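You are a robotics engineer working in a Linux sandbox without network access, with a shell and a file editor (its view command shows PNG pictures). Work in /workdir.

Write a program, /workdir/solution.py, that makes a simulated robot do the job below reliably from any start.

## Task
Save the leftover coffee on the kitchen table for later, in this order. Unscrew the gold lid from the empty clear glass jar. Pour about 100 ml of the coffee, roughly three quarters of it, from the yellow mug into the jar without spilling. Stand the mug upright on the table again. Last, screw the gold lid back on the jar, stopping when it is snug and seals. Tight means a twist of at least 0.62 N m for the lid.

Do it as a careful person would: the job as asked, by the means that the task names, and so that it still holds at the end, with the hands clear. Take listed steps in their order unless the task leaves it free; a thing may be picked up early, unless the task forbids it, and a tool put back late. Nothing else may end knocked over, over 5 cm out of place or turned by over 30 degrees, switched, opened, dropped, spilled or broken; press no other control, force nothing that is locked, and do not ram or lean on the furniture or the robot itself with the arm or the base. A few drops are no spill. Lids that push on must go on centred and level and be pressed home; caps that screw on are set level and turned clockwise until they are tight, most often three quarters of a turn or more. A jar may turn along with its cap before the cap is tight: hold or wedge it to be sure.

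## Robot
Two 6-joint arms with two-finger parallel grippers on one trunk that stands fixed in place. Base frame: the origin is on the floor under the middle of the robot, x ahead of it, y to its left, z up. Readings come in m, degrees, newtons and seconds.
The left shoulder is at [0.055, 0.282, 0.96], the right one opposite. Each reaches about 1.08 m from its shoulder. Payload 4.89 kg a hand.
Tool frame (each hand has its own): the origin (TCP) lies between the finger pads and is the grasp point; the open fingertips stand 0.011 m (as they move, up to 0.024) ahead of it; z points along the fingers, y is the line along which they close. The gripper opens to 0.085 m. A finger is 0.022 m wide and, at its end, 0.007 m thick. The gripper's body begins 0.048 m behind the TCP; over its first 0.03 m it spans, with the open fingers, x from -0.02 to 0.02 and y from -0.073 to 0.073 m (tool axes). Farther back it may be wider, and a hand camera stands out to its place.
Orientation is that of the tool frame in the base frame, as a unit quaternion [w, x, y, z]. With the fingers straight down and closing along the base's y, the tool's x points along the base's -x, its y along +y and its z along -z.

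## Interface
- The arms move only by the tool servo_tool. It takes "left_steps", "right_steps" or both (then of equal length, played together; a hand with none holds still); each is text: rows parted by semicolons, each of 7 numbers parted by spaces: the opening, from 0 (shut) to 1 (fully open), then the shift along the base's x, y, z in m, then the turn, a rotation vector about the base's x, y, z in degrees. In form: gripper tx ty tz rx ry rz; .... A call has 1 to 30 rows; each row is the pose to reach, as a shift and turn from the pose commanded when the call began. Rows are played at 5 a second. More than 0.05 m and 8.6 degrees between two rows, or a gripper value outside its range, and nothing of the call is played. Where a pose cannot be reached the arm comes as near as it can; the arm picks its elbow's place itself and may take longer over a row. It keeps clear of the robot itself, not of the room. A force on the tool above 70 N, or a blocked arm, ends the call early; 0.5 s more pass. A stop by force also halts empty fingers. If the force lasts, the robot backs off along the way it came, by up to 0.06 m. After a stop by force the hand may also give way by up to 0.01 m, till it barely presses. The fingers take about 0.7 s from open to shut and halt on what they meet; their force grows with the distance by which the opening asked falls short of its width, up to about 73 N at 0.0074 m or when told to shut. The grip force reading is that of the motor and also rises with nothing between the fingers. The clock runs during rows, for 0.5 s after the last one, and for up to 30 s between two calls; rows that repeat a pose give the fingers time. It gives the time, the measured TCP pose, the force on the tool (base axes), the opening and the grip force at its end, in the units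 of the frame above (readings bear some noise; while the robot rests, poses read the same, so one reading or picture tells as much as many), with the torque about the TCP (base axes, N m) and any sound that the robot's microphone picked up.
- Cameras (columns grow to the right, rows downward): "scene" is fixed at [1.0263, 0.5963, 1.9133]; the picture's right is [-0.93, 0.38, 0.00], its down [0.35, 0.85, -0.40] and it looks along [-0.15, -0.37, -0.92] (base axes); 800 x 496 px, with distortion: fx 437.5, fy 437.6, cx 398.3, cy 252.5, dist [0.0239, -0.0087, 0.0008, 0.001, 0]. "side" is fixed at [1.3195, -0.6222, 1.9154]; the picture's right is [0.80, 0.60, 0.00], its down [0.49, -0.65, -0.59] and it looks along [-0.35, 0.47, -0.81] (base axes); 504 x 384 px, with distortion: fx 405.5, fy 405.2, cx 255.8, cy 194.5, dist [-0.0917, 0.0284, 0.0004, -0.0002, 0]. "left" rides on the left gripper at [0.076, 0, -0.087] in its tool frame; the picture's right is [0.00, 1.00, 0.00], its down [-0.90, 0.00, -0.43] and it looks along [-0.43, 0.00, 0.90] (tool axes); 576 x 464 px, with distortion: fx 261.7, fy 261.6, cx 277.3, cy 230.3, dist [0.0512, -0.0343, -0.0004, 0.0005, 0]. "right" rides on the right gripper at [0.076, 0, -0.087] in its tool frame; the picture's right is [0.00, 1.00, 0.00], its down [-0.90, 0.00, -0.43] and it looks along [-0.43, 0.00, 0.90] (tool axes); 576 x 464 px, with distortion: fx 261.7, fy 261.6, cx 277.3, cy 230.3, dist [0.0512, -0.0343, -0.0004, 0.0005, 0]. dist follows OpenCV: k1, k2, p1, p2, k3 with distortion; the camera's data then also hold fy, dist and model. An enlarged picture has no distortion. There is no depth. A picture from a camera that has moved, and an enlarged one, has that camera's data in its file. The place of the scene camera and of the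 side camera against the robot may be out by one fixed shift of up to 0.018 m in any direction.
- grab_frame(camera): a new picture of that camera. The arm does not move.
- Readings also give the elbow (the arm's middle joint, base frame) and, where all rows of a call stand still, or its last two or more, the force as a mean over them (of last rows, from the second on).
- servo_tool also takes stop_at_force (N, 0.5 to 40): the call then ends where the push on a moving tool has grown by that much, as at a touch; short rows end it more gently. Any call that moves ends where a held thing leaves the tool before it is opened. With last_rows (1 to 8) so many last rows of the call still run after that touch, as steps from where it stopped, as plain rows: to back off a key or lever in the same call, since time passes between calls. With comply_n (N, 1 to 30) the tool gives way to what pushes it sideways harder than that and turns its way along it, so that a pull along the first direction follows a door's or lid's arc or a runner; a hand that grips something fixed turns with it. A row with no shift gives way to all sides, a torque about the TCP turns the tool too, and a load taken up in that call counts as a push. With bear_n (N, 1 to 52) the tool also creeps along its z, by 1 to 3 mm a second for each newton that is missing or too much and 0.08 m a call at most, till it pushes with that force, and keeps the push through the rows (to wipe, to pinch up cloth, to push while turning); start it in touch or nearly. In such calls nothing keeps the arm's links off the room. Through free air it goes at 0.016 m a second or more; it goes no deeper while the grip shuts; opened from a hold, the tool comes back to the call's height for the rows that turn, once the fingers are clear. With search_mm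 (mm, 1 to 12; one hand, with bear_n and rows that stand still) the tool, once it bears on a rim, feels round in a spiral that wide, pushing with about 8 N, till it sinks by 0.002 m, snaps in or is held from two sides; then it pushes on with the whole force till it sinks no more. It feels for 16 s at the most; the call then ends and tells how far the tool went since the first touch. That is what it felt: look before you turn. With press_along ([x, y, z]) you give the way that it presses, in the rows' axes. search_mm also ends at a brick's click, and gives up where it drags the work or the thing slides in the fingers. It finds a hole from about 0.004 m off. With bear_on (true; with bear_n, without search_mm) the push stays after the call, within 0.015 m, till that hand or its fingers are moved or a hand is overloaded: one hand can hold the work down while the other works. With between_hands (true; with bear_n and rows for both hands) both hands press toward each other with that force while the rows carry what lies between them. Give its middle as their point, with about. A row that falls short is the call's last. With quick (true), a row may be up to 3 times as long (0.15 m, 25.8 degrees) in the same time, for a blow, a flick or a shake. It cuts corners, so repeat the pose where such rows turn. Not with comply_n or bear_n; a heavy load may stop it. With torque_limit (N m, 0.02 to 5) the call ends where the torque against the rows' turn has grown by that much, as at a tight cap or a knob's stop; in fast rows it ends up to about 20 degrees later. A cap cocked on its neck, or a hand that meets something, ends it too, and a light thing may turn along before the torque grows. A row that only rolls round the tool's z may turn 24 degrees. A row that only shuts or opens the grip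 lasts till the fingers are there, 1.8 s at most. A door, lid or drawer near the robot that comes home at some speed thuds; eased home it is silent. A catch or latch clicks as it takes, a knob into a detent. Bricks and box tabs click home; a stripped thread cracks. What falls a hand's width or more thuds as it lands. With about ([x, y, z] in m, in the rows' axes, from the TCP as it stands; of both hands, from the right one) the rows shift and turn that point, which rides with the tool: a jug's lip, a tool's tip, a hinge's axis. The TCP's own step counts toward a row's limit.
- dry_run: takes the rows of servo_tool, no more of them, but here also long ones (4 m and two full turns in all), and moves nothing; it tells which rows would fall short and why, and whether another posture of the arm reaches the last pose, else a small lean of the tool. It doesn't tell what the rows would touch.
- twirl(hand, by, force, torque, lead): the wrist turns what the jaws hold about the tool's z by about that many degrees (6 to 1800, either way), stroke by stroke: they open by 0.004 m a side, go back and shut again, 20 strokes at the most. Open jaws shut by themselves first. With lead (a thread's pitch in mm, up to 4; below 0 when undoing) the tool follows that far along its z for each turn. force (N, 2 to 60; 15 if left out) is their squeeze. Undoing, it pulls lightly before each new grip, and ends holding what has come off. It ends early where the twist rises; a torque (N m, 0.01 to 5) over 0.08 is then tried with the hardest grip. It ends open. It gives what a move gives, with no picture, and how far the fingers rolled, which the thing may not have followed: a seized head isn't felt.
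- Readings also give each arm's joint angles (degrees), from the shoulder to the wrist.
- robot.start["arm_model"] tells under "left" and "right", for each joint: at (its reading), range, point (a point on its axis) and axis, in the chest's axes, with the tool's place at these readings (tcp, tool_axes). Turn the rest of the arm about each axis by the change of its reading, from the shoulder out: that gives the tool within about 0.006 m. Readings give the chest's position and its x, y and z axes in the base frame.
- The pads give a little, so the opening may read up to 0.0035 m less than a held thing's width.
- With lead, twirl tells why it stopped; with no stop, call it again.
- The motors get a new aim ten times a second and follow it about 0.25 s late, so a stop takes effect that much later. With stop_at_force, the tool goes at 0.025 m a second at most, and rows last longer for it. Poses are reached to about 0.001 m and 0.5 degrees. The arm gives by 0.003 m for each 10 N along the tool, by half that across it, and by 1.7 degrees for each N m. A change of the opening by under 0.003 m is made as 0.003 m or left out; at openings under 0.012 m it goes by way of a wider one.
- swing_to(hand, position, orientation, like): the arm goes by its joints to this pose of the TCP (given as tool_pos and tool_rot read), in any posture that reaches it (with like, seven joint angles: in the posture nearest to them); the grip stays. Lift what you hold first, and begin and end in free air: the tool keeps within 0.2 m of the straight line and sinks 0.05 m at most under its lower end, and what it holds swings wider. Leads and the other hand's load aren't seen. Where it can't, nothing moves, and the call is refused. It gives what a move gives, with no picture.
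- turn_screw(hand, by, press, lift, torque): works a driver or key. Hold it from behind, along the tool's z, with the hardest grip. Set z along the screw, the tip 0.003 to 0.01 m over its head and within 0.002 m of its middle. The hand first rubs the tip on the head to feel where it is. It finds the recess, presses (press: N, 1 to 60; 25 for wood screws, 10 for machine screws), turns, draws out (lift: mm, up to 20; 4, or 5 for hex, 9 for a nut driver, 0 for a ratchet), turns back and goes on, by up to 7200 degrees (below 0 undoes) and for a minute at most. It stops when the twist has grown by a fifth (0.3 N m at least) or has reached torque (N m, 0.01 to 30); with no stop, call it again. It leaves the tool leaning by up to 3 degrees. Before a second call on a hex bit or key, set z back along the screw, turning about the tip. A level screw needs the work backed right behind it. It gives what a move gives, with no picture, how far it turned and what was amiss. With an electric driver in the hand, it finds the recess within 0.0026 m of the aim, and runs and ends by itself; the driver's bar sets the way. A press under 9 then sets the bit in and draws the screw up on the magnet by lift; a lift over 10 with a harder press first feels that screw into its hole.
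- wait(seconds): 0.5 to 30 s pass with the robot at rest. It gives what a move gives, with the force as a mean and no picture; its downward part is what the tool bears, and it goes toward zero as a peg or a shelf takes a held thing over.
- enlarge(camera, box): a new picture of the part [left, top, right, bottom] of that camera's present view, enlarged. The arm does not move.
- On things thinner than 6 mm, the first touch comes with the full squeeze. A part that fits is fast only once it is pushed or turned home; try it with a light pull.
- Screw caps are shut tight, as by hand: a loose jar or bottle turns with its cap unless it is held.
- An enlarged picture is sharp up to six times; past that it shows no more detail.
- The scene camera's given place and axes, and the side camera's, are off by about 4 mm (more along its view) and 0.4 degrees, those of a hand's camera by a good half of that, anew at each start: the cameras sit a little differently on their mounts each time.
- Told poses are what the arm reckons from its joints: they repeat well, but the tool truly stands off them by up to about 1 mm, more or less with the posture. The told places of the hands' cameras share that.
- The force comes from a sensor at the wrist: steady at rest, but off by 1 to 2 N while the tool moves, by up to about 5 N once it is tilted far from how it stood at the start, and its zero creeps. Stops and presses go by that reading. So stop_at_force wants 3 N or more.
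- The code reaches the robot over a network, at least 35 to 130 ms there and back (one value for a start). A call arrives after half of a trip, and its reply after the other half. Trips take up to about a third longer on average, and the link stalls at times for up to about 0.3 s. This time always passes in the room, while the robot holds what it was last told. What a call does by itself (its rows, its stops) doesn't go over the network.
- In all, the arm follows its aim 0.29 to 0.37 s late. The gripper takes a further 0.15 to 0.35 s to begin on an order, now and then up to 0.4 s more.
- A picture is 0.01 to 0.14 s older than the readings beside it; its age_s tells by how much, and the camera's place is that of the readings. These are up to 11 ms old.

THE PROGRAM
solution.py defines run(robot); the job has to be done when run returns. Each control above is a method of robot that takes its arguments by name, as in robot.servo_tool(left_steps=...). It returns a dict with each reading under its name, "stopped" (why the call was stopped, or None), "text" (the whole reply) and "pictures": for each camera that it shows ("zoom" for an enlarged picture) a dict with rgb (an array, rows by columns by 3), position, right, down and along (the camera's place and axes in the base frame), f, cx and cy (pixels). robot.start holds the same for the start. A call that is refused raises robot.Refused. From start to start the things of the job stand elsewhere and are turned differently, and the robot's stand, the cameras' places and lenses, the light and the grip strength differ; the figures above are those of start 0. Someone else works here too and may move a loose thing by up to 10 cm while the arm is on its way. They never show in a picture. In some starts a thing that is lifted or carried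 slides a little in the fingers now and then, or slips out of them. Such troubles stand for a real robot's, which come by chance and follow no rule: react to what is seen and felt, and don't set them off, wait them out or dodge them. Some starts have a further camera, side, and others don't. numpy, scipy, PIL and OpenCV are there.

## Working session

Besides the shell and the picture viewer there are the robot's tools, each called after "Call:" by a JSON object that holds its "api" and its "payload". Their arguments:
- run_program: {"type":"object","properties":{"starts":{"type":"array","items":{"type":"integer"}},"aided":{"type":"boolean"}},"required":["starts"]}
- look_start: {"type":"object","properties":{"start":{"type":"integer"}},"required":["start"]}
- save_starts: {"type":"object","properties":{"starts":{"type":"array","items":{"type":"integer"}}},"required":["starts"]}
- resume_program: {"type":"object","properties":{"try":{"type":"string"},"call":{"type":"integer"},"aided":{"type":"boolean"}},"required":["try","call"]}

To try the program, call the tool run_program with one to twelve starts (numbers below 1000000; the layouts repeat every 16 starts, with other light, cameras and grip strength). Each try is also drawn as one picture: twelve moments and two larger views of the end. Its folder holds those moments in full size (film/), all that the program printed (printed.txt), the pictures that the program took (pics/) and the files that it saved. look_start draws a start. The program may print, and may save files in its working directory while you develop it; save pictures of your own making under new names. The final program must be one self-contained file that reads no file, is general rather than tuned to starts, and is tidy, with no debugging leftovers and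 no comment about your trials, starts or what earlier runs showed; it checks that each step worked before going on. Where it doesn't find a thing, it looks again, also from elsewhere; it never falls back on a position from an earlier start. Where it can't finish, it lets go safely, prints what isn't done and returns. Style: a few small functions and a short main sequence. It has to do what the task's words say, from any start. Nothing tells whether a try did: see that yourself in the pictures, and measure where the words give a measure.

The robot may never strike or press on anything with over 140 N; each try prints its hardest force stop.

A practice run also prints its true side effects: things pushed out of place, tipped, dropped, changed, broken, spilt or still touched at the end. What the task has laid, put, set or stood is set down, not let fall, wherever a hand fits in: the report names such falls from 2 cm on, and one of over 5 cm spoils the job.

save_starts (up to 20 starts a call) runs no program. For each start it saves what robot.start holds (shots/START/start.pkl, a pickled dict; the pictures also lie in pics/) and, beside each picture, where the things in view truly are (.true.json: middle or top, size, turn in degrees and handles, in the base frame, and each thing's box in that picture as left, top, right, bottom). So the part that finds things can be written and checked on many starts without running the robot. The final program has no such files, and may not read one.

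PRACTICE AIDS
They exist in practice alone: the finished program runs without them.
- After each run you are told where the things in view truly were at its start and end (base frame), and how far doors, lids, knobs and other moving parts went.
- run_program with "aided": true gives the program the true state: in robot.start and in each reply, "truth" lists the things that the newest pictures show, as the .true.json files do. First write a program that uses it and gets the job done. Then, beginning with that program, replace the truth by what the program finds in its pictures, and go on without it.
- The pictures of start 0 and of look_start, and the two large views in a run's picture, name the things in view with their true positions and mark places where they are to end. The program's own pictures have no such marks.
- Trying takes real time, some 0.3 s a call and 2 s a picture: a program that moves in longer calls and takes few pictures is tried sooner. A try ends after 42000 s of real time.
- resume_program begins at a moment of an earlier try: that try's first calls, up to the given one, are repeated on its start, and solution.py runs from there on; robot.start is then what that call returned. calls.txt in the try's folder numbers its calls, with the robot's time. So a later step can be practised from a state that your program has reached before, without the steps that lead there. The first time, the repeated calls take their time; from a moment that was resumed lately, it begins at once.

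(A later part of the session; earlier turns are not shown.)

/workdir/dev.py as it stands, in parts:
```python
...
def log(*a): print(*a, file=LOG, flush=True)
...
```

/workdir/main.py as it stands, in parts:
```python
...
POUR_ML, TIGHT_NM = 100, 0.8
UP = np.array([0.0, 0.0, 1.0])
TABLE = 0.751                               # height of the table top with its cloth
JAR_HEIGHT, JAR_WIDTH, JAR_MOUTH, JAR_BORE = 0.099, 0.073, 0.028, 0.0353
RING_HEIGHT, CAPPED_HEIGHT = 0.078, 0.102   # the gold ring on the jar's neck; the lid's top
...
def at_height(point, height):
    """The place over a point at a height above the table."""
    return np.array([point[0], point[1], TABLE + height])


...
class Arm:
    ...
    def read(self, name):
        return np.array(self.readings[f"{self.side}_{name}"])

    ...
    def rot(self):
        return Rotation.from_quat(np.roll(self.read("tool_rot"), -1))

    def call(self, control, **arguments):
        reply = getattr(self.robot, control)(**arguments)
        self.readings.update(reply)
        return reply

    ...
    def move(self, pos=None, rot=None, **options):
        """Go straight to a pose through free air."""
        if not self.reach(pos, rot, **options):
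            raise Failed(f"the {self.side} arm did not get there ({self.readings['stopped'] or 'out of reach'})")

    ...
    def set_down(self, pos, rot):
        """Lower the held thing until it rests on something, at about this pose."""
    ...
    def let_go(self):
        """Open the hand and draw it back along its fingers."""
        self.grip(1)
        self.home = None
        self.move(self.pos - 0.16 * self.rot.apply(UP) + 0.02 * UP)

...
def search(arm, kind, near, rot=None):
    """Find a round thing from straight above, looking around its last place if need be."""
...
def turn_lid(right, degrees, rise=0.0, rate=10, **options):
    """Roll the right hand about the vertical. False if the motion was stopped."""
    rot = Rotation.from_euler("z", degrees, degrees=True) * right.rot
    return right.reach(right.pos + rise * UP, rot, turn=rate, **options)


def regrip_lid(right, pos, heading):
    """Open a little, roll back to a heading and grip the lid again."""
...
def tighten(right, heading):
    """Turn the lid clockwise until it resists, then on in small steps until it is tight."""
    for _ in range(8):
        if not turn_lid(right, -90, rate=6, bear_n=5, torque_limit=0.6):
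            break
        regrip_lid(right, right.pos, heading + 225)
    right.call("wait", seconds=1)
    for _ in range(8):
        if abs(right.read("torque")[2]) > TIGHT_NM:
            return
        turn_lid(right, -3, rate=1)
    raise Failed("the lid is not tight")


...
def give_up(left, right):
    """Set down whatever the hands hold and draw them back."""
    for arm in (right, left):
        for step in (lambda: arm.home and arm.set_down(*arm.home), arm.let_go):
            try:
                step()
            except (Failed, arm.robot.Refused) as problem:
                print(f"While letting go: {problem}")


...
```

View /workdir/runs/022_start34/film.png

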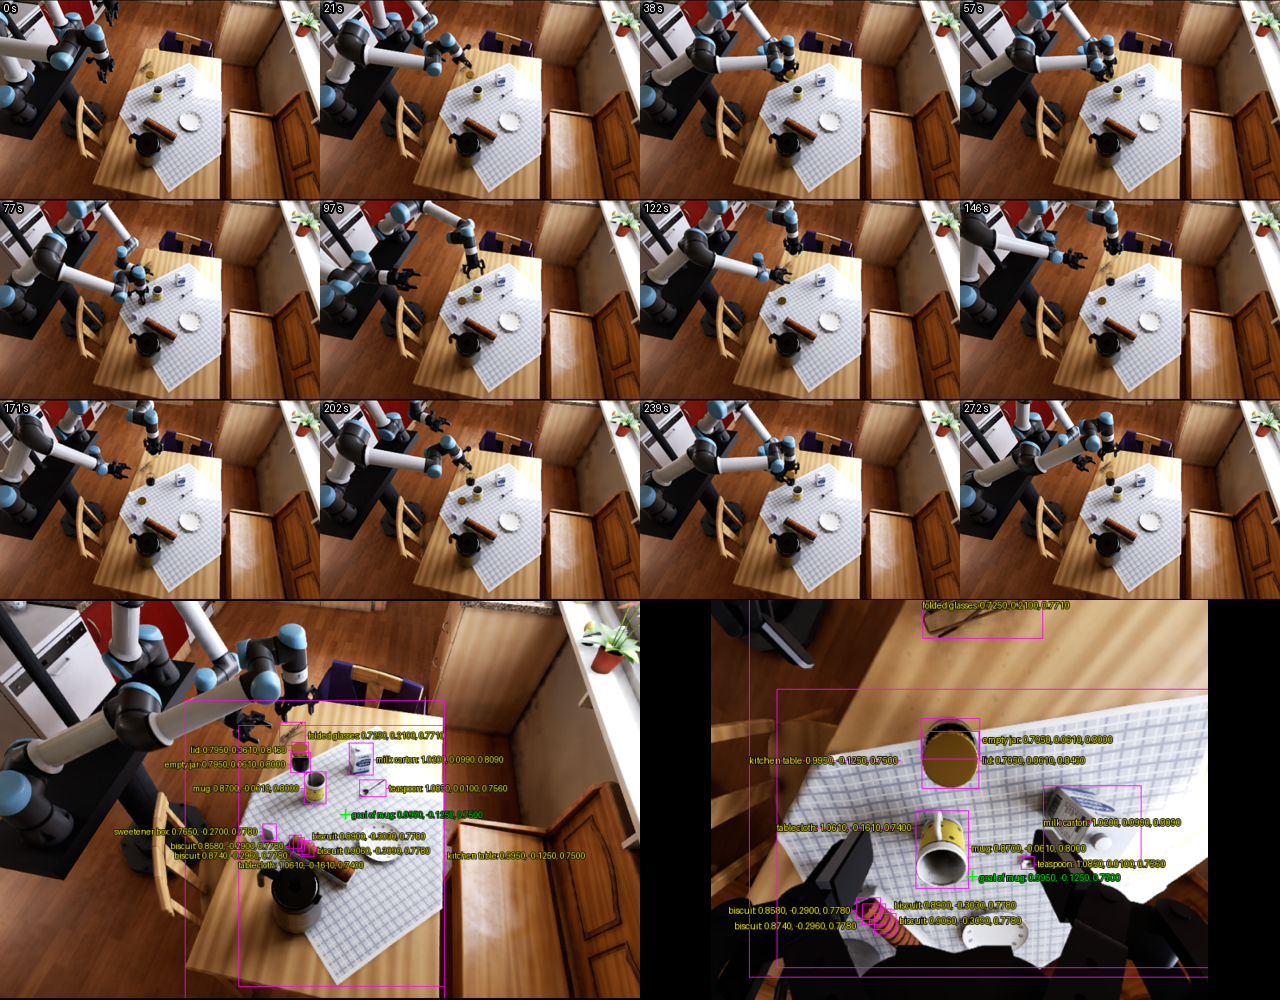

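```bash
cd /workdir && python - <<'E'
s=open('main.py').read()
s=s.replace("""        self.move(self.pos - 0.16 * self.rot.apply(UP) + 0.02 * UP)""","""        self.move(self.pos - self.rot.apply(UP) * [0.16, 0.16, 0.08] + 0.02 * UP)""")
s=s.replace('''    for _ in range(8):
        if not turn_lid(right, -90, rate=6, bear_n=5, torque_limit=0.6):
            break
        regrip_lid(right, right.pos, heading + 225)
    right.call("wait", seconds=1)
    for _ in range(8):
        if abs(right.read("torque")[2]) > TIGHT_NM:
            return
        turn_lid(right, -3, rate=1)
''','''    for stroke in range(8):
        if not turn_lid(right, -87, rate=6 if stroke < 2 else 3, bear_n=5, torque_limit=0.3):
            break
        regrip_lid(right, at_height(right.pos, CAPPED_HEIGHT + 0.01), heading + 225)
    right.call("wait", seconds=1)
    for _ in range(12):
        if right.read("torque")[2] > TIGHT_NM:
            return
        turn_lid(right, -2, rate=1)
''')
s=s.replace('''        for step in (lambda: arm.home and arm.set_down(*arm.home), arm.let_go):''','''        carries = arm.home and np.linalg.norm(arm.pos - arm.home[0]) > 0.005
        for step in (lambda: carries and arm.set_down(*arm.home), arm.let_go):''')
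s=s.replace("0.099, 0.073, 0.028, 0.0353","0.099, 0.073, 0.028, 0.0355")
open('main.py','w').write(s)
E
cat main.py dev.py > solution.py
```

```text
(no output)
```

Call:
{"api": "run_program", "payload": {"starts": [36,37,38,39,40,41,43,44,45,46,47,48], "aided": true}}

```text
start 36: the program ran to its end; ended at 248 s after 129 calls; force stops 0; side effects: none; picture: runs/023_start36/film.png
truly, at the start (base frame, m): empty jar middle [0.686, 0.097, 0.8], turned 172.0 degrees; mug middle [0.82, -0.008, 0.8], turned 130.0 degrees; kitchen table top [0.945, -0.075, 0.75], turned 180.0 degrees; sweetener box middle [0.715, -0.22, 0.778], turned 165.0 degrees; lid middle [0.685, 0.098, 0.845], turned 172.0 degrees; jug lid middle [0.854, -0.446, 0.929], turned to -0.0 degrees (shut 0.0, open 75.0); biscuit middle [0.807, -0.242, 0.778], turned 158.0 degrees; folded glasses middle [0.675, 0.26, 0.771], turned -118.0 degrees; biscuit middle [0.823, -0.249, 0.778], turned 158.0 degrees
truly, at the end (base frame, m): empty jar middle [0.687, 0.1, 0.8], turned 176.0 degrees; mug middle [0.82, -0.009, 0.8], turned 129.0 degrees; kitchen table top [0.945, -0.075, 0.75], turned 180.0 degrees; lid middle [0.686, 0.101, 0.845], turned -84.0 degrees; folded glasses middle [0.675, 0.26, 0.771], turned -118.0 degrees; sweetener box middle [0.715, -0.22, 0.778], turned 165.0 degrees; jug lid middle [0.854, -0.446, 0.929], turned to -0.0 degrees (shut 0.0, open 75.0); biscuit middle [0.808, -0.24, 0.778], turned 156.0 degrees; biscuit middle [0.824, -0.246, 0.778], turned 157.0 degrees; biscuit middle [0.84, -0.253, 0.778], turned 157.0 degrees; biscuit middle [0.856, -0.259, 0.778], turned 157.0 degrees; thermal jug middle [0.837, -0.44, 0.84], turned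 162.0 degrees; biscuit middle [0.873, -0.266, 0.778], turned 157.0 degrees; biscuit middle [0.889, -0.272, 0.778], turned 157.0 degrees; biscuit middle [0.905, -0.279, 0.778], turned 156.0 degrees
truly, parts that move: jug lid turns from 0 (shut) to 75 (open) degrees: -0 at the start, -0 to -0 on the way, -0 at the end
The jar holds 99 ml of coffee.

start 37: the program ran to its end; ended at 243 s after 124 calls; force stops 0; side effects: none; picture: runs/023_start37/film.png
truly, at the start (base frame, m): empty jar middle [0.747, 0.106, 0.8], turned -83.0 degrees; mug middle [0.87, -0.008, 0.8], turned 130.0 degrees; kitchen table top [0.995, -0.075, 0.75], turned 180.0 degrees; lid middle [0.746, 0.107, 0.845], turned -83.0 degrees; folded glasses middle [0.725, 0.26, 0.771], turned -118.0 degrees; sweetener box middle [0.765, -0.22, 0.778], turned 165.0 degrees
truly, at the end (base frame, m): empty jar middle [0.747, 0.108, 0.8], turned -84.0 degrees; mug middle [0.87, -0.009, 0.8], turned 131.0 degrees; kitchen table top [0.995, -0.075, 0.75], turned 180.0 degrees; lid middle [0.746, 0.109, 0.845], turned -71.0 degrees; folded glasses middle [0.725, 0.26, 0.771], turned -118.0 degrees; sweetener box middle [0.765, -0.22, 0.778], turned 164.0 degrees; jug lid middle [0.904, -0.446, 0.929], turned to -0.0 degrees (shut 0.0, open 75.0); biscuit middle [0.858, -0.24, 0.778], turned 156.0 degrees; biscuit middle [0.874, -0.246, 0.778], turned 157.0 degrees; biscuit middle [0.89, -0.253, 0.778], turned 157.0 degrees; biscuit middle [0.906, -0.259, 0.778], turned 157.0 degrees
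truly, parts that move: jug lid turns from 0 (shut) to 75 (open) degrees: -0 at the start, -0 to -0 on the way, -0 at the end
The jar holds 99 ml of coffee.

start 38: the program ran to its end; ended at 255 s after 131 calls; force stops 0; side effects: none; picture: runs/023_start38/film.png
truly, at the start (base frame, m): empty jar middle [0.818, 0.106, 0.8], turned -179.0 degrees; mug middle [0.92, -0.008, 0.8], turned 130.0 degrees; kitchen table top [1.045, -0.075, 0.75], turned 180.0 degrees; sweetener box middle [0.815, -0.22, 0.778], turned 165.0 degrees; folded glasses middle [0.775, 0.26, 0.771], turned -118.0 degrees; lid middle [0.817, 0.107, 0.845], turned -179.0 degrees; biscuit middle [0.907, -0.242, 0.778], turned 158.0 degrees; biscuit middle [0.923, -0.249, 0.778], turned 158.0 degrees
truly, at the end (base frame, m): empty jar middle [0.78, 0.078, 0.8], turned -178.0 degrees; mug middle [0.92, -0.009, 0.8], turned 135.0 degrees; kitchen table top [1.045, -0.075, 0.75], turned 180.0 degrees; lid middle [0.779, 0.079, 0.845], turned -80.0 degrees; folded glasses middle [0.775, 0.26, 0.771], turned -118.0 degrees; sweetener box middle [0.815, -0.22, 0.778], turned 165.0 degrees; jug lid middle [0.954, -0.446, 0.929], turned to -0.0 degrees (shut 0.0, open 75.0); biscuit middle [0.908, -0.24, 0.778], turned 156.0 degrees
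truly, parts that move: jug lid turns from 0 (shut) to 75 (open) degrees: -0 at the start, -0 to -0 on the way, -0 at the end
The jar holds 97 ml of coffee.

start 39: the program ran to its end; ended at 265 s after 133 calls; force stops 0; side effects: none; picture: runs/023_start39/film.png
truly, at the start (base frame, m): empty jar middle [0.69, 0.097, 0.8], turned -3.0 degrees; mug middle [0.82, -0.008, 0.8], turned 130.0 degrees; kitchen table top [0.945, -0.075, 0.75], turned 180.0 degrees; lid middle [0.689, 0.097, 0.845], turned -3.0 degrees; sweetener box middle [0.715, -0.22, 0.778], turned 165.0 degrees; folded glasses middle [0.675, 0.26, 0.771], turned -118.0 degrees; biscuit middle [0.807, -0.242, 0.778], turned 158.0 degrees; biscuit middle [0.823, -0.249, 0.778], turned 158.0 degrees; biscuit middle [0.839, -0.256, 0.778], turned 158.0 degrees
truly, at the end (base frame, m): empty jar middle [0.692, 0.103, 0.8], turned 0.0 degrees; mug middle [0.82, -0.01, 0.8], turned 130.0 degrees; kitchen table top [0.945, -0.075, 0.75], turned 180.0 degrees; lid middle [0.691, 0.104, 0.845], turned 46.0 degrees; folded glasses middle [0.675, 0.26, 0.771], turned -118.0 degrees; sweetener box middle [0.715, -0.22, 0.778], turned 165.0 degrees; jug lid middle [0.854, -0.446, 0.929], turned to -0.0 degrees (shut 0.0, open 75.0); biscuit middle [0.808, -0.24, 0.778], turned 157.0 degrees; biscuit middle [0.824, -0.246, 0.778], turned 157.0 degrees; biscuit middle [0.84, -0.253, 0.778], turned 157.0 degrees; biscuit middle [0.856, -0.259, 0.778], turned 157.0 degrees; thermal jug middle [0.837, -0.44, 0.84], turned 162.0 degrees; biscuit middle [0.873, -0.266, 0.778], turned 157.0 degrees; biscuit middle [0.889, -0.272, 0.778], turned 157.0 degrees; biscuit middle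 [0.905, -0.279, 0.778], turned 157.0 degrees
truly, parts that move: jug lid turns from 0 (shut) to 75 (open) degrees: -0 at the start, -0 to -0 on the way, -0 at the end
The jar holds 100 ml of coffee.

start 40: the program ran to its end; ended at 244 s after 129 calls; force stops 0; side effects: none; picture: runs/023_start40/film.png
truly, at the start (base frame, m): empty jar middle [0.742, 0.054, 0.8], turned -6.0 degrees; mug middle [0.87, -0.058, 0.8], turned 130.0 degrees; kitchen table top [0.995, -0.125, 0.75], turned 180.0 degrees; sweetener box middle [0.765, -0.27, 0.778], turned 165.0 degrees; lid middle [0.741, 0.055, 0.845], turned -6.0 degrees; folded glasses middle [0.725, 0.21, 0.771], turned -118.0 degrees
truly, at the end (base frame, m): empty jar middle [0.742, 0.056, 0.8], turned -4.0 degrees; mug middle [0.869, -0.059, 0.8], turned 134.0 degrees; kitchen table top [0.995, -0.125, 0.75], turned 180.0 degrees; lid middle [0.741, 0.056, 0.845], turned 96.0 degrees; folded glasses middle [0.725, 0.21, 0.771], turned -118.0 degrees; sweetener box middle [0.767, -0.266, 0.778], turned 163.0 degrees; biscuit middle [0.858, -0.29, 0.778], turned 156.0 degrees; biscuit middle [0.874, -0.296, 0.778], turned 156.0 degrees; jug lid middle [0.904, -0.496, 0.929], turned to -0.0 degrees (shut 0.0, open 75.0); biscuit middle [0.89, -0.302, 0.778], turned 156.0 degrees; biscuit middle [0.907, -0.309, 0.778], turned 156.0 degrees
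truly, parts that move: jug lid turns from 0 (shut) to 75 (open) degrees: -0 at the start, -0 to -0 on the way, -0 at the end
The jar holds 104 ml of coffee.

start 41: the program ran to its end; ended at 249 s after 124 calls; force stops 0; side effects: none; picture: runs/023_start41/film.png
truly, at the start (base frame, m): empty jar middle [0.695, 0.093, 0.8], turned 80.0 degrees; mug middle [0.82, -0.008, 0.8], turned 130.0 degrees; kitchen table top [0.945, -0.075, 0.75], turned -180.0 degrees; lid middle [0.694, 0.094, 0.845], turned 80.0 degrees; folded glasses middle [0.675, 0.26, 0.771], turned -118.0 degrees; sweetener box middle [0.715, -0.22, 0.778], turned 165.0 degrees
truly, at the end (base frame, m): empty jar middle [0.695, 0.094, 0.8], turned 80.0 degrees; mug middle [0.82, -0.01, 0.8], turned 131.0 degrees; kitchen table top [0.945, -0.075, 0.75], turned -180.0 degrees; lid middle [0.693, 0.095, 0.845], turned 92.0 degrees; folded glasses middle [0.675, 0.26, 0.771], turned -118.0 degrees; sweetener box middle [0.715, -0.22, 0.778], turned 165.0 degrees; jug lid middle [0.854, -0.446, 0.929], turned to -0.0 degrees (shut 0.0, open 75.0); biscuit middle [0.808, -0.24, 0.778], turned 157.0 degrees; biscuit middle [0.824, -0.246, 0.778], turned 157.0 degrees; biscuit middle [0.84, -0.252, 0.778], turned 157.0 degrees; biscuit middle [0.857, -0.259, 0.778], turned 157.0 degrees; thermal jug middle [0.837, -0.44, 0.84], turned 162.0 degrees; biscuit middle [0.873, -0.265, 0.778], turned 157.0 degrees; biscuit middle [0.889, -0.272, 0.778], turned 156.0 degrees; biscuit middle [0.905, -0.279, 0.778], turned 156.0 degrees
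truly, parts that move: jug lid turns from 0 (shut) to 75 (open) degrees: -0 at the start, -0 to -0 on the way, -0 at the end
The jar holds 103 ml of coffee.

start 43: the program ran to its end; ended at 252 s after 133 calls; force stops 0; side effects: none; picture: runs/023_start43/film.png
truly, at the start (base frame, m): empty jar middle [0.715, 0.11, 0.8], turned 179.0 degrees; mug middle [0.82, -0.008, 0.8], turned 130.0 degrees; kitchen table top [0.945, -0.075, 0.75], turned 180.0 degrees; sweetener box middle [0.715, -0.22, 0.778], turned 165.0 degrees; jug lid middle [0.854, -0.446, 0.929], turned to -0.0 degrees (shut 0.0, open 75.0); biscuit middle [0.807, -0.242, 0.778], turned 158.0 degrees; biscuit middle [0.823, -0.249, 0.778], turned 158.0 degrees; biscuit middle [0.839, -0.256, 0.778], turned 158.0 degrees; folded glasses middle [0.675, 0.26, 0.771], turned -118.0 degrees; lid middle [0.714, 0.111, 0.845], turned 179.0 degrees; biscuit middle [0.855, -0.262, 0.778], turned 158.0 degrees; biscuit middle [0.872, -0.269, 0.778], turned 158.0 degrees; thermal jug middle [0.837, -0.44, 0.84], turned 162.0 degrees; biscuit middle [0.888, -0.275, 0.778], turned 158.0 degrees; biscuit middle [0.904, -0.282, 0.778], turned 158.0 degrees; biscuit tray middle [0.9, -0.281, 0.765], turned 158.0 degrees
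truly, at the end (base frame, m): empty jar middle [0.714, 0.112, 0.8], turned -178.0 degrees; mug middle [0.819, -0.008, 0.8], turned 133.0 degrees; kitchen table top [0.945, -0.075, 0.75], turned 180.0 degrees; lid middle [0.713, 0.113, 0.845], turned -103.0 degrees; folded glasses middle [0.675, 0.26, 0.771], turned -118.0 degrees; sweetener box middle [0.715, -0.22, 0.778], turned 165.0 degrees; jug lid middle [0.854, -0.446, 0.929], turned to -0.0 degrees (shut 0.0, open 75.0); biscuit middle [0.808, -0.24, 0.778], turned 156.0 degrees; biscuit middle [0.824, -0.246, 0.778], turned 157.0 degrees; biscuit middle [0.84, -0.253, 0.778], turned 157.0 degrees; biscuit middle [0.856, -0.259, 0.778], turned 157.0 degrees; thermal jug middle [0.837, -0.44, 0.84], turned 162.0 degrees; biscuit middle [0.873, -0.266, 0.778], turned 157.0 degrees; biscuit middle [0.889, -0.272, 0.778], turned 157.0 degrees; biscuit middle [0.905, -0.279, 0.778], turned 157.0 degrees
truly, parts that move: jug lid turns from 0 (shut) to 75 (open) degrees: -0 at the start, -0 to -0 on the way, -0 at the end
The jar holds 95 ml of coffee.

start 44: the program ran to its end; ended at 254 s after 128 calls; force stops 0; side effects: none; picture: runs/023_start44/film.png
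truly, at the start (base frame, m): empty jar middle [0.686, 0.096, 0.8], turned 178.0 degrees; mug middle [0.82, -0.008, 0.8], turned 130.0 degrees; kitchen table top [0.945, -0.075, 0.75], turned 180.0 degrees; lid middle [0.685, 0.097, 0.845], turned 178.0 degrees; sweetener box middle [0.715, -0.22, 0.778], turned 165.0 degrees; folded glasses middle [0.675, 0.26, 0.771], turned -118.0 degrees
truly, at the end (base frame, m): empty jar middle [0.687, 0.101, 0.8], turned 180.0 degrees; mug middle [0.819, -0.009, 0.8], turned 131.0 degrees; kitchen table top [0.945, -0.075, 0.75], turned 180.0 degrees; lid middle [0.686, 0.101, 0.845], turned -76.0 degrees; folded glasses middle [0.675, 0.26, 0.771], turned -118.0 degrees; sweetener box middle [0.715, -0.22, 0.778], turned 165.0 degrees; jug lid middle [0.854, -0.446, 0.929], turned to -0.0 degrees (shut 0.0, open 75.0); biscuit middle [0.808, -0.24, 0.778], turned 156.0 degrees; biscuit middle [0.824, -0.246, 0.778], turned 156.0 degrees; biscuit middle [0.84, -0.253, 0.778], turned 157.0 degrees; biscuit middle [0.856, -0.259, 0.778], turned 157.0 degrees; thermal jug middle [0.837, -0.44, 0.84], turned 162.0 degrees; biscuit middle [0.873, -0.266, 0.778], turned 157.0 degrees; biscuit middle [0.889, -0.272, 0.778], turned 157.0 degrees; biscuit middle [0.905, -0.279, 0.778], turned 157.0 degrees
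truly, parts that move: jug lid turns from 0 (shut) to 75 (open) degrees: -0 at the start, -0 to -0 on the way, -0 at the end
The jar holds 100 ml of coffee.

start 45: the program ran to its end; ended at 259 s after 131 calls; force stops 0; side effects: none; picture: runs/023_start45/film.png
truly, at the start (base frame, m): empty jar middle [0.688, 0.1, 0.8], turned 76.0 degrees; mug middle [0.82, -0.008, 0.8], turned 130.0 degrees; kitchen table top [0.945, -0.075, 0.75], turned 180.0 degrees; lid middle [0.687, 0.101, 0.845], turned 76.0 degrees; sweetener box middle [0.715, -0.22, 0.778], turned 165.0 degrees; folded glasses middle [0.675, 0.26, 0.771], turned -118.0 degrees; biscuit middle [0.807, -0.242, 0.778], turned 158.0 degrees; biscuit middle [0.823, -0.249, 0.778], turned 158.0 degrees
truly, at the end (base frame, m): empty jar middle [0.688, 0.101, 0.8], turned 75.0 degrees; mug middle [0.818, -0.011, 0.8], turned 140.0 degrees; kitchen table top [0.945, -0.075, 0.75], turned 180.0 degrees; lid middle [0.687, 0.102, 0.845], turned -179.0 degrees; folded glasses middle [0.675, 0.26, 0.771], turned -118.0 degrees; sweetener box middle [0.715, -0.22, 0.778], turned 165.0 degrees; jug lid middle [0.854, -0.446, 0.929], turned to -0.0 degrees (shut 0.0, open 75.0); biscuit middle [0.808, -0.24, 0.778], turned 156.0 degrees; biscuit middle [0.824, -0.246, 0.778], turned 157.0 degrees; biscuit middle [0.84, -0.253, 0.778], turned 157.0 degrees; biscuit middle [0.856, -0.259, 0.778], turned 157.0 degrees; thermal jug middle [0.837, -0.44, 0.84], turned 162.0 degrees; biscuit middle [0.873, -0.266, 0.778], turned 157.0 degrees; biscuit middle [0.889, -0.272, 0.778], turned 156.0 degrees; biscuit middle [0.905, -0.279, 0.778], turned 156.0 degrees
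truly, parts that move: jug lid turns from 0 (shut) to 75 (open) degrees: -0 at the start, -0 to -0 on the way, -0 at the end
The jar holds 98 ml of coffee.

start 46: the program ran to its end; ended at 254 s after 129 calls; force stops 0; side effects: none; picture: runs/023_start46/film.png
truly, at the start (base frame, m): empty jar middle [0.75, 0.096, 0.8], turned -92.0 degrees; mug middle [0.87, -0.008, 0.8], turned 130.0 degrees; kitchen table top [0.995, -0.075, 0.75], turned 180.0 degrees; sweetener box middle [0.765, -0.22, 0.778], turned 165.0 degrees; lid middle [0.749, 0.097, 0.845], turned -92.0 degrees
truly, at the end (base frame, m): empty jar middle [0.75, 0.096, 0.8], turned -92.0 degrees; mug middle [0.87, -0.008, 0.8], turned 131.0 degrees; kitchen table top [0.995, -0.075, 0.75], turned 180.0 degrees; lid middle [0.749, 0.097, 0.845], turned 14.0 degrees; folded glasses middle [0.725, 0.26, 0.771], turned -118.0 degrees; sweetener box middle [0.765, -0.22, 0.778], turned 165.0 degrees; jug lid middle [0.904, -0.446, 0.929], turned to -0.0 degrees (shut 0.0, open 75.0); biscuit middle [0.858, -0.24, 0.778], turned 156.0 degrees; biscuit middle [0.874, -0.246, 0.778], turned 157.0 degrees; biscuit middle [0.89, -0.253, 0.778], turned 157.0 degrees; biscuit middle [0.906, -0.259, 0.778], turned 157.0 degrees
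truly, parts that move: jug lid turns from 0 (shut) to 75 (open) degrees: -0 at the start, -0 to -0 on the way, -0 at the end
The jar holds 104 ml of coffee.

start 47: the program ran to its end; ended at 255 s after 132 calls; force stops 0; side effects: none; picture: runs/023_start47/film.png
truly, at the start (base frame, m): empty jar middle [0.813, 0.108, 0.8], turned 96.0 degrees; mug middle [0.82, -0.008, 0.8], turned 130.0 degrees; kitchen table top [0.945, -0.075, 0.75], turned 180.0 degrees; folded glasses middle [0.675, 0.26, 0.771], turned -118.0 degrees; sweetener box middle [0.715, -0.22, 0.778], turned 165.0 degrees; jug lid middle [0.854, -0.446, 0.929], turned to -0.0 degrees (shut 0.0, open 75.0); lid middle [0.813, 0.108, 0.845], turned 96.0 degrees; biscuit middle [0.807, -0.242, 0.778], turned 158.0 degrees; biscuit middle [0.823, -0.249, 0.778], turned 158.0 degrees; biscuit middle [0.839, -0.256, 0.778], turned 158.0 degrees; biscuit middle [0.855, -0.262, 0.778], turned 158.0 degrees; thermal jug middle [0.837, -0.44, 0.84], turned 162.0 degrees; biscuit middle [0.872, -0.269, 0.778], turned 158.0 degrees; biscuit middle [0.888, -0.275, 0.778], turned 158.0 degrees; biscuit middle [0.904, -0.282, 0.778], turned 158.0 degrees
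truly, at the end (base frame, m): empty jar middle [0.766, 0.097, 0.8], turned 93.0 degrees; mug middle [0.818, -0.01, 0.8], turned 136.0 degrees; kitchen table top [0.945, -0.075, 0.75], turned 180.0 degrees; lid middle [0.767, 0.096, 0.845], turned -165.0 degrees; folded glasses middle [0.675, 0.26, 0.771], turned -118.0 degrees; sweetener box middle [0.715, -0.22, 0.778], turned 165.0 degrees; jug lid middle [0.854, -0.446, 0.929], turned to -0.0 degrees (shut 0.0, open 75.0); biscuit middle [0.808, -0.24, 0.778], turned 156.0 degrees; biscuit middle [0.824, -0.246, 0.778], turned 156.0 degrees; biscuit middle [0.84, -0.253, 0.778], turned 156.0 degrees; biscuit middle [0.856, -0.259, 0.778], turned 156.0 degrees; milk carton middle [0.97, 0.15, 0.809], turned -155.0 degrees; thermal jug middle [0.837, -0.44, 0.84], turned 162.0 degrees; biscuit middle [0.873, -0.266, 0.778], turned 157.0 degrees; biscuit middle [0.889, -0.272, 0.778], turned 157.0 degrees; biscuit middle [0.905, -0.279, 0.778], turned 157.0 degrees
truly, parts that move: jug lid turns from 0 (shut) to 75 (open) degrees: -0 at the start, -0 to -0 on the way, -0 at the end
The jar holds 100 ml of coffee.

start 48: the program ran to its end; ended at 252 s after 132 calls; force stops 0; side effects: none; picture: runs/023_start48/film.png
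truly, at the start (base frame, m): empty jar middle [0.779, 0.11, 0.8], turned 85.0 degrees; mug middle [0.87, -0.008, 0.8], turned 130.0 degrees; kitchen table top [0.995, -0.075, 0.75], turned -180.0 degrees; lid middle [0.778, 0.11, 0.845], turned 85.0 degrees; folded glasses middle [0.725, 0.26, 0.771], turned -118.0 degrees
truly, at the end (base frame, m): empty jar middle [0.765, 0.098, 0.8], turned 92.0 degrees; mug middle [0.87, -0.009, 0.8], turned 136.0 degrees; kitchen table top [0.995, -0.075, 0.75], turned -180.0 degrees; lid middle [0.765, 0.098, 0.845], turned -174.0 degrees; folded glasses middle [0.725, 0.26, 0.771], turned -118.0 degrees; sweetener box middle [0.765, -0.219, 0.778], turned 164.0 degrees; jug lid middle [0.904, -0.446, 0.929], turned to -0.0 degrees (shut 0.0, open 75.0); biscuit middle [0.858, -0.24, 0.778], turned 157.0 degrees; biscuit middle [0.874, -0.246, 0.778], turned 157.0 degrees; biscuit middle [0.89, -0.252, 0.778], turned 157.0 degrees; biscuit middle [0.907, -0.259, 0.778], turned 157.0 degrees
truly, parts that move: jug lid turns from 0 (shut) to 75 (open) degrees: -0 at the start, -0 to -0 on the way, -0 at the end
The jar holds 98 ml of coffee.
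```

```bash
cd /workdir; diff <(cat main.py dev.py) solution.py && echo same; cat > tg.py <<'E'
import re,sys,glob
for d in sorted(glob.glob(f'runs/{sys.argv[1]}_start*')):
    L=open(d+'/log.txt').read().split('\n')
    i=max(k for k,l in enumerate(L) if l.startswith('== tighten')) if any(l.startswith('== tighten') for l in L) else None
    if i is None: print(d,'no tighten'); continue
    out=[]
    for l in L[i-1:]:
        m=re.search(r' r t=.*?p=\[(.*?)\].*mz=(\S+) o=(\S+)',l)
        if not m: continue
        lid=re.search(r'lid\[[^\]]*,([\d.]+)\] (-?\d+)/(\d+)',l); jar=re.search(r'jar\[[^\]]*\] (-?\d+)/',l)
        if float(m[3])>0.08: out.append(f"end {(int(lid[2])-int(jar[1]))%360 if lid and jar else ''}"); break
        if float(m[3])>0.07: continue
        z=float(m[1].split()[2])
        tag='B' if 'bear_n' in l else 'W' if 'wait' in l else ''
        out.append(f"{tag}{z*1000:.0f}:{float(m[2]):.2f}@{(int(lid[2])-int(jar[1]))%360 if lid and jar else ''}")
    print(d[5:],' '.join(out))
E
python tg.py 023; for s in 36 37 38 39 40 41 43 44 45 46 47 48; do echo -n "$s: "; grep -E "HELD|jar_ml" runs/023_start$s/log.txt | tr -s ' ' | tr '\n' ' '; echo; done
```

```text
same
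023_start36 863:0.00@358 B861:0.07@271 861:0.01@272 B860:0.02@184 862:-0.03@184 B862:-0.38@109 W862:-0.39@109 862:0.08@110 862:0.43@109 862:0.51@107 862:0.59@105 862:0.69@103 862:0.77@101 862:0.83@101 end 100
023_start37 863:-0.03@271 B862:0.04@184 861:-0.03@184 B860:0.05@97 861:0.00@97 B860:-0.16@23 W860:-0.06@23 860:0.36@23 860:0.46@21 860:0.53@19 860:0.61@17 860:0.69@16 860:0.77@15 860:0.85@13 end 12
023_start38 864:0.00@355 B863:0.05@268 862:-0.02@268 B860:0.08@182 863:0.00@182 B863:-0.35@105 W863:-0.36@106 863:0.22@106 863:0.49@104 863:0.57@103 863:0.64@101 862:0.73@99 862:0.81@98 end 98
023_start39 871:0.01@3 B862:0.06@276 861:0.00@276 B860:0.02@189 861:0.00@189 B860:0.03@102 863:0.00@102 B863:-0.15@56 W863:-0.23@57 863:0.33@57 863:0.45@54 863:0.54@53 863:0.61@51 863:0.70@49 863:0.77@47 863:0.86@45 end 46
023_start40 864:0.01@358 B863:0.05@271 861:-0.02@271 B860:0.03@184 861:-0.01@184 B860:-0.27@109 W860:-0.21@109 860:0.23@109 860:0.41@108 860:0.54@106 860:0.58@105 860:0.69@103 860:0.75@101 860:0.84@99 end 100
023_start41 864:0.01@269 B863:0.07@182 861:0.00@182 B860:0.07@95 861:0.01@95 B860:-0.17@21 W860:-0.12@21 860:0.33@21 860:0.44@21 860:0.53@19 860:0.63@17 860:0.71@15 860:0.79@13 860:0.87@11 end 12
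023_start43 872:0.00@5 B863:0.03@278 861:-0.02@278 B860:0.02@191 860:-0.03@191 B859:0.00@104 860:-0.02@104 B860:-0.40@84 W860:-0.40@85 860:0.21@84 860:0.43@83 860:0.51@81 860:0.59@80 860:0.67@78 860:0.74@77 860:0.84@75 end 75
023_start44 864:0.01@1 B862:0.06@275 862:0.02@274 B861:0.07@187 862:0.00@187 B862:-0.23@113 W862:-0.37@113 862:0.15@112 862:0.46@112 862:0.54@110 862:0.62@108 862:0.70@106 862:0.81@104 end 104
023_start45 864:0.01@5 B863:0.09@278 862:0.03@278 B861:0.06@191 861:0.02@191 B860:-0.19@116 W860:-0.17@117 860:0.32@117 860:0.47@115 860:0.55@113 860:0.61@111 860:0.69@109 860:0.80@108 860:0.87@107 end 106
023_start46 864:-0.02@3 B863:0.07@276 861:-0.01@276 B860:0.08@189 860:0.00@189 B860:-0.41@115 W860:-0.40@115 860:0.27@115 860:0.43@114 860:0.52@113 860:0.61@111 860:0.70@109 860:0.78@107 860:0.85@105 end 106
023_start47 864:0.02@1 B862:0.07@274 861:0.01@274 B860:0.10@187 861:0.00@187 B860:-0.22@112 W860:-0.29@112 860:0.31@112 860:0.43@111 860:0.51@109 860:0.64@107 860:0.69@105 860:0.79@104 860:0.86@102 end 102
023_start48 864:0.00@354 B863:0.06@267 861:0.01@267 B860:0.06@181 861:0.01@181 B860:-0.43@104 W860:-0.37@105 860:0.12@104 860:0.48@103 860:0.57@101 860:0.65@99 860:0.72@98 860:0.79@97 860:0.90@95 end 94
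36:  HELD ml=132.0 pitch=55.9 rim=[ 0.0141 -0.0007 -0.0211]  jar_ml 98.7 0.8  HELD ml=30.7 pitch=56.0 rim=[ 0.0139 -0.0009 -0.0221] 
37:  HELD ml=130.5 pitch=55.6 rim=[ 0.014 -0.0006 -0.0225]  jar_ml 99.4 0.74  HELD ml=26.5 pitch=55.7 rim=[ 0.0139 -0.0008 -0.0228] 
38:  HELD ml=129.6 pitch=55.4 rim=[ 0.0145 -0.0005 -0.0223]  jar_ml 96.6 0.75  HELD ml=29.2 pitch=57.0 rim=[ 0.0134 -0.0008 -0.0221] 
39:  HELD ml=129.0 pitch=55.8 rim=[ 0.0135 -0.0013 -0.021 ]  jar_ml 100.0 0.77  HELD ml=24.4 pitch=55.7 rim=[ 0.0127 -0.0006 -0.021 ] 
40:  HELD ml=127.5 pitch=55.5 rim=[ 0.0135 -0.0009 -0.0203]  jar_ml 104.5 0.73  HELD ml=26.4 pitch=55.8 rim=[ 0.013 -0.0007 -0.0206] 
41:  HELD ml=127.0 pitch=55.2 rim=[ 0.014 -0.0008 -0.0208]  jar_ml 102.9 0.76  HELD ml=20.7 pitch=56.3 rim=[ 0.013 -0.0012 -0.0204] 
43:  HELD ml=127.3 pitch=55.2 rim=[ 0.0151 -0.001 -0.0217]  jar_ml 95.2 0.84  HELD ml=28.7 pitch=56.4 rim=[ 0.0142 -0.0011 -0.0211] 
44:  HELD ml=129.5 pitch=55.5 rim=[ 0.0147 -0.0009 -0.022 ]  jar_ml 99.5 0.7  HELD ml=38.9 pitch=55.2 rim=[ 0.0149 -0.0012 -0.022 ] 
45:  HELD ml=130.4 pitch=56.4 rim=[ 0.0125 -0.0011 -0.023 ]  jar_ml 98.0 0.8  HELD ml=28.2 pitch=57.6 rim=[ 0.0124 -0.0009 -0.0226] 
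46:  HELD ml=129.1 pitch=55.6 rim=[ 0.0139 -0.0012 -0.0212]  jar_ml 103.8 0.73  HELD ml=23.5 pitch=55.4 rim=[ 0.0138 -0.0012 -0.0212] 
47:  HELD ml=129.0 pitch=55.4 rim=[ 0.0147 -0.0011 -0.021 ]  jar_ml 100.1 0.7  HELD ml=26.9 pitch=57.0 rim=[ 0.0131 -0.0012 -0.0207] 
48:  HELD ml=129.9 pitch=55.9 rim=[ 0.0124 -0.0006 -0.0218]  jar_ml 97.8 0.74  HELD ml=29.5 pitch=57.0 rim=[ 0.0105 -0.0002 -0.0224] 
```

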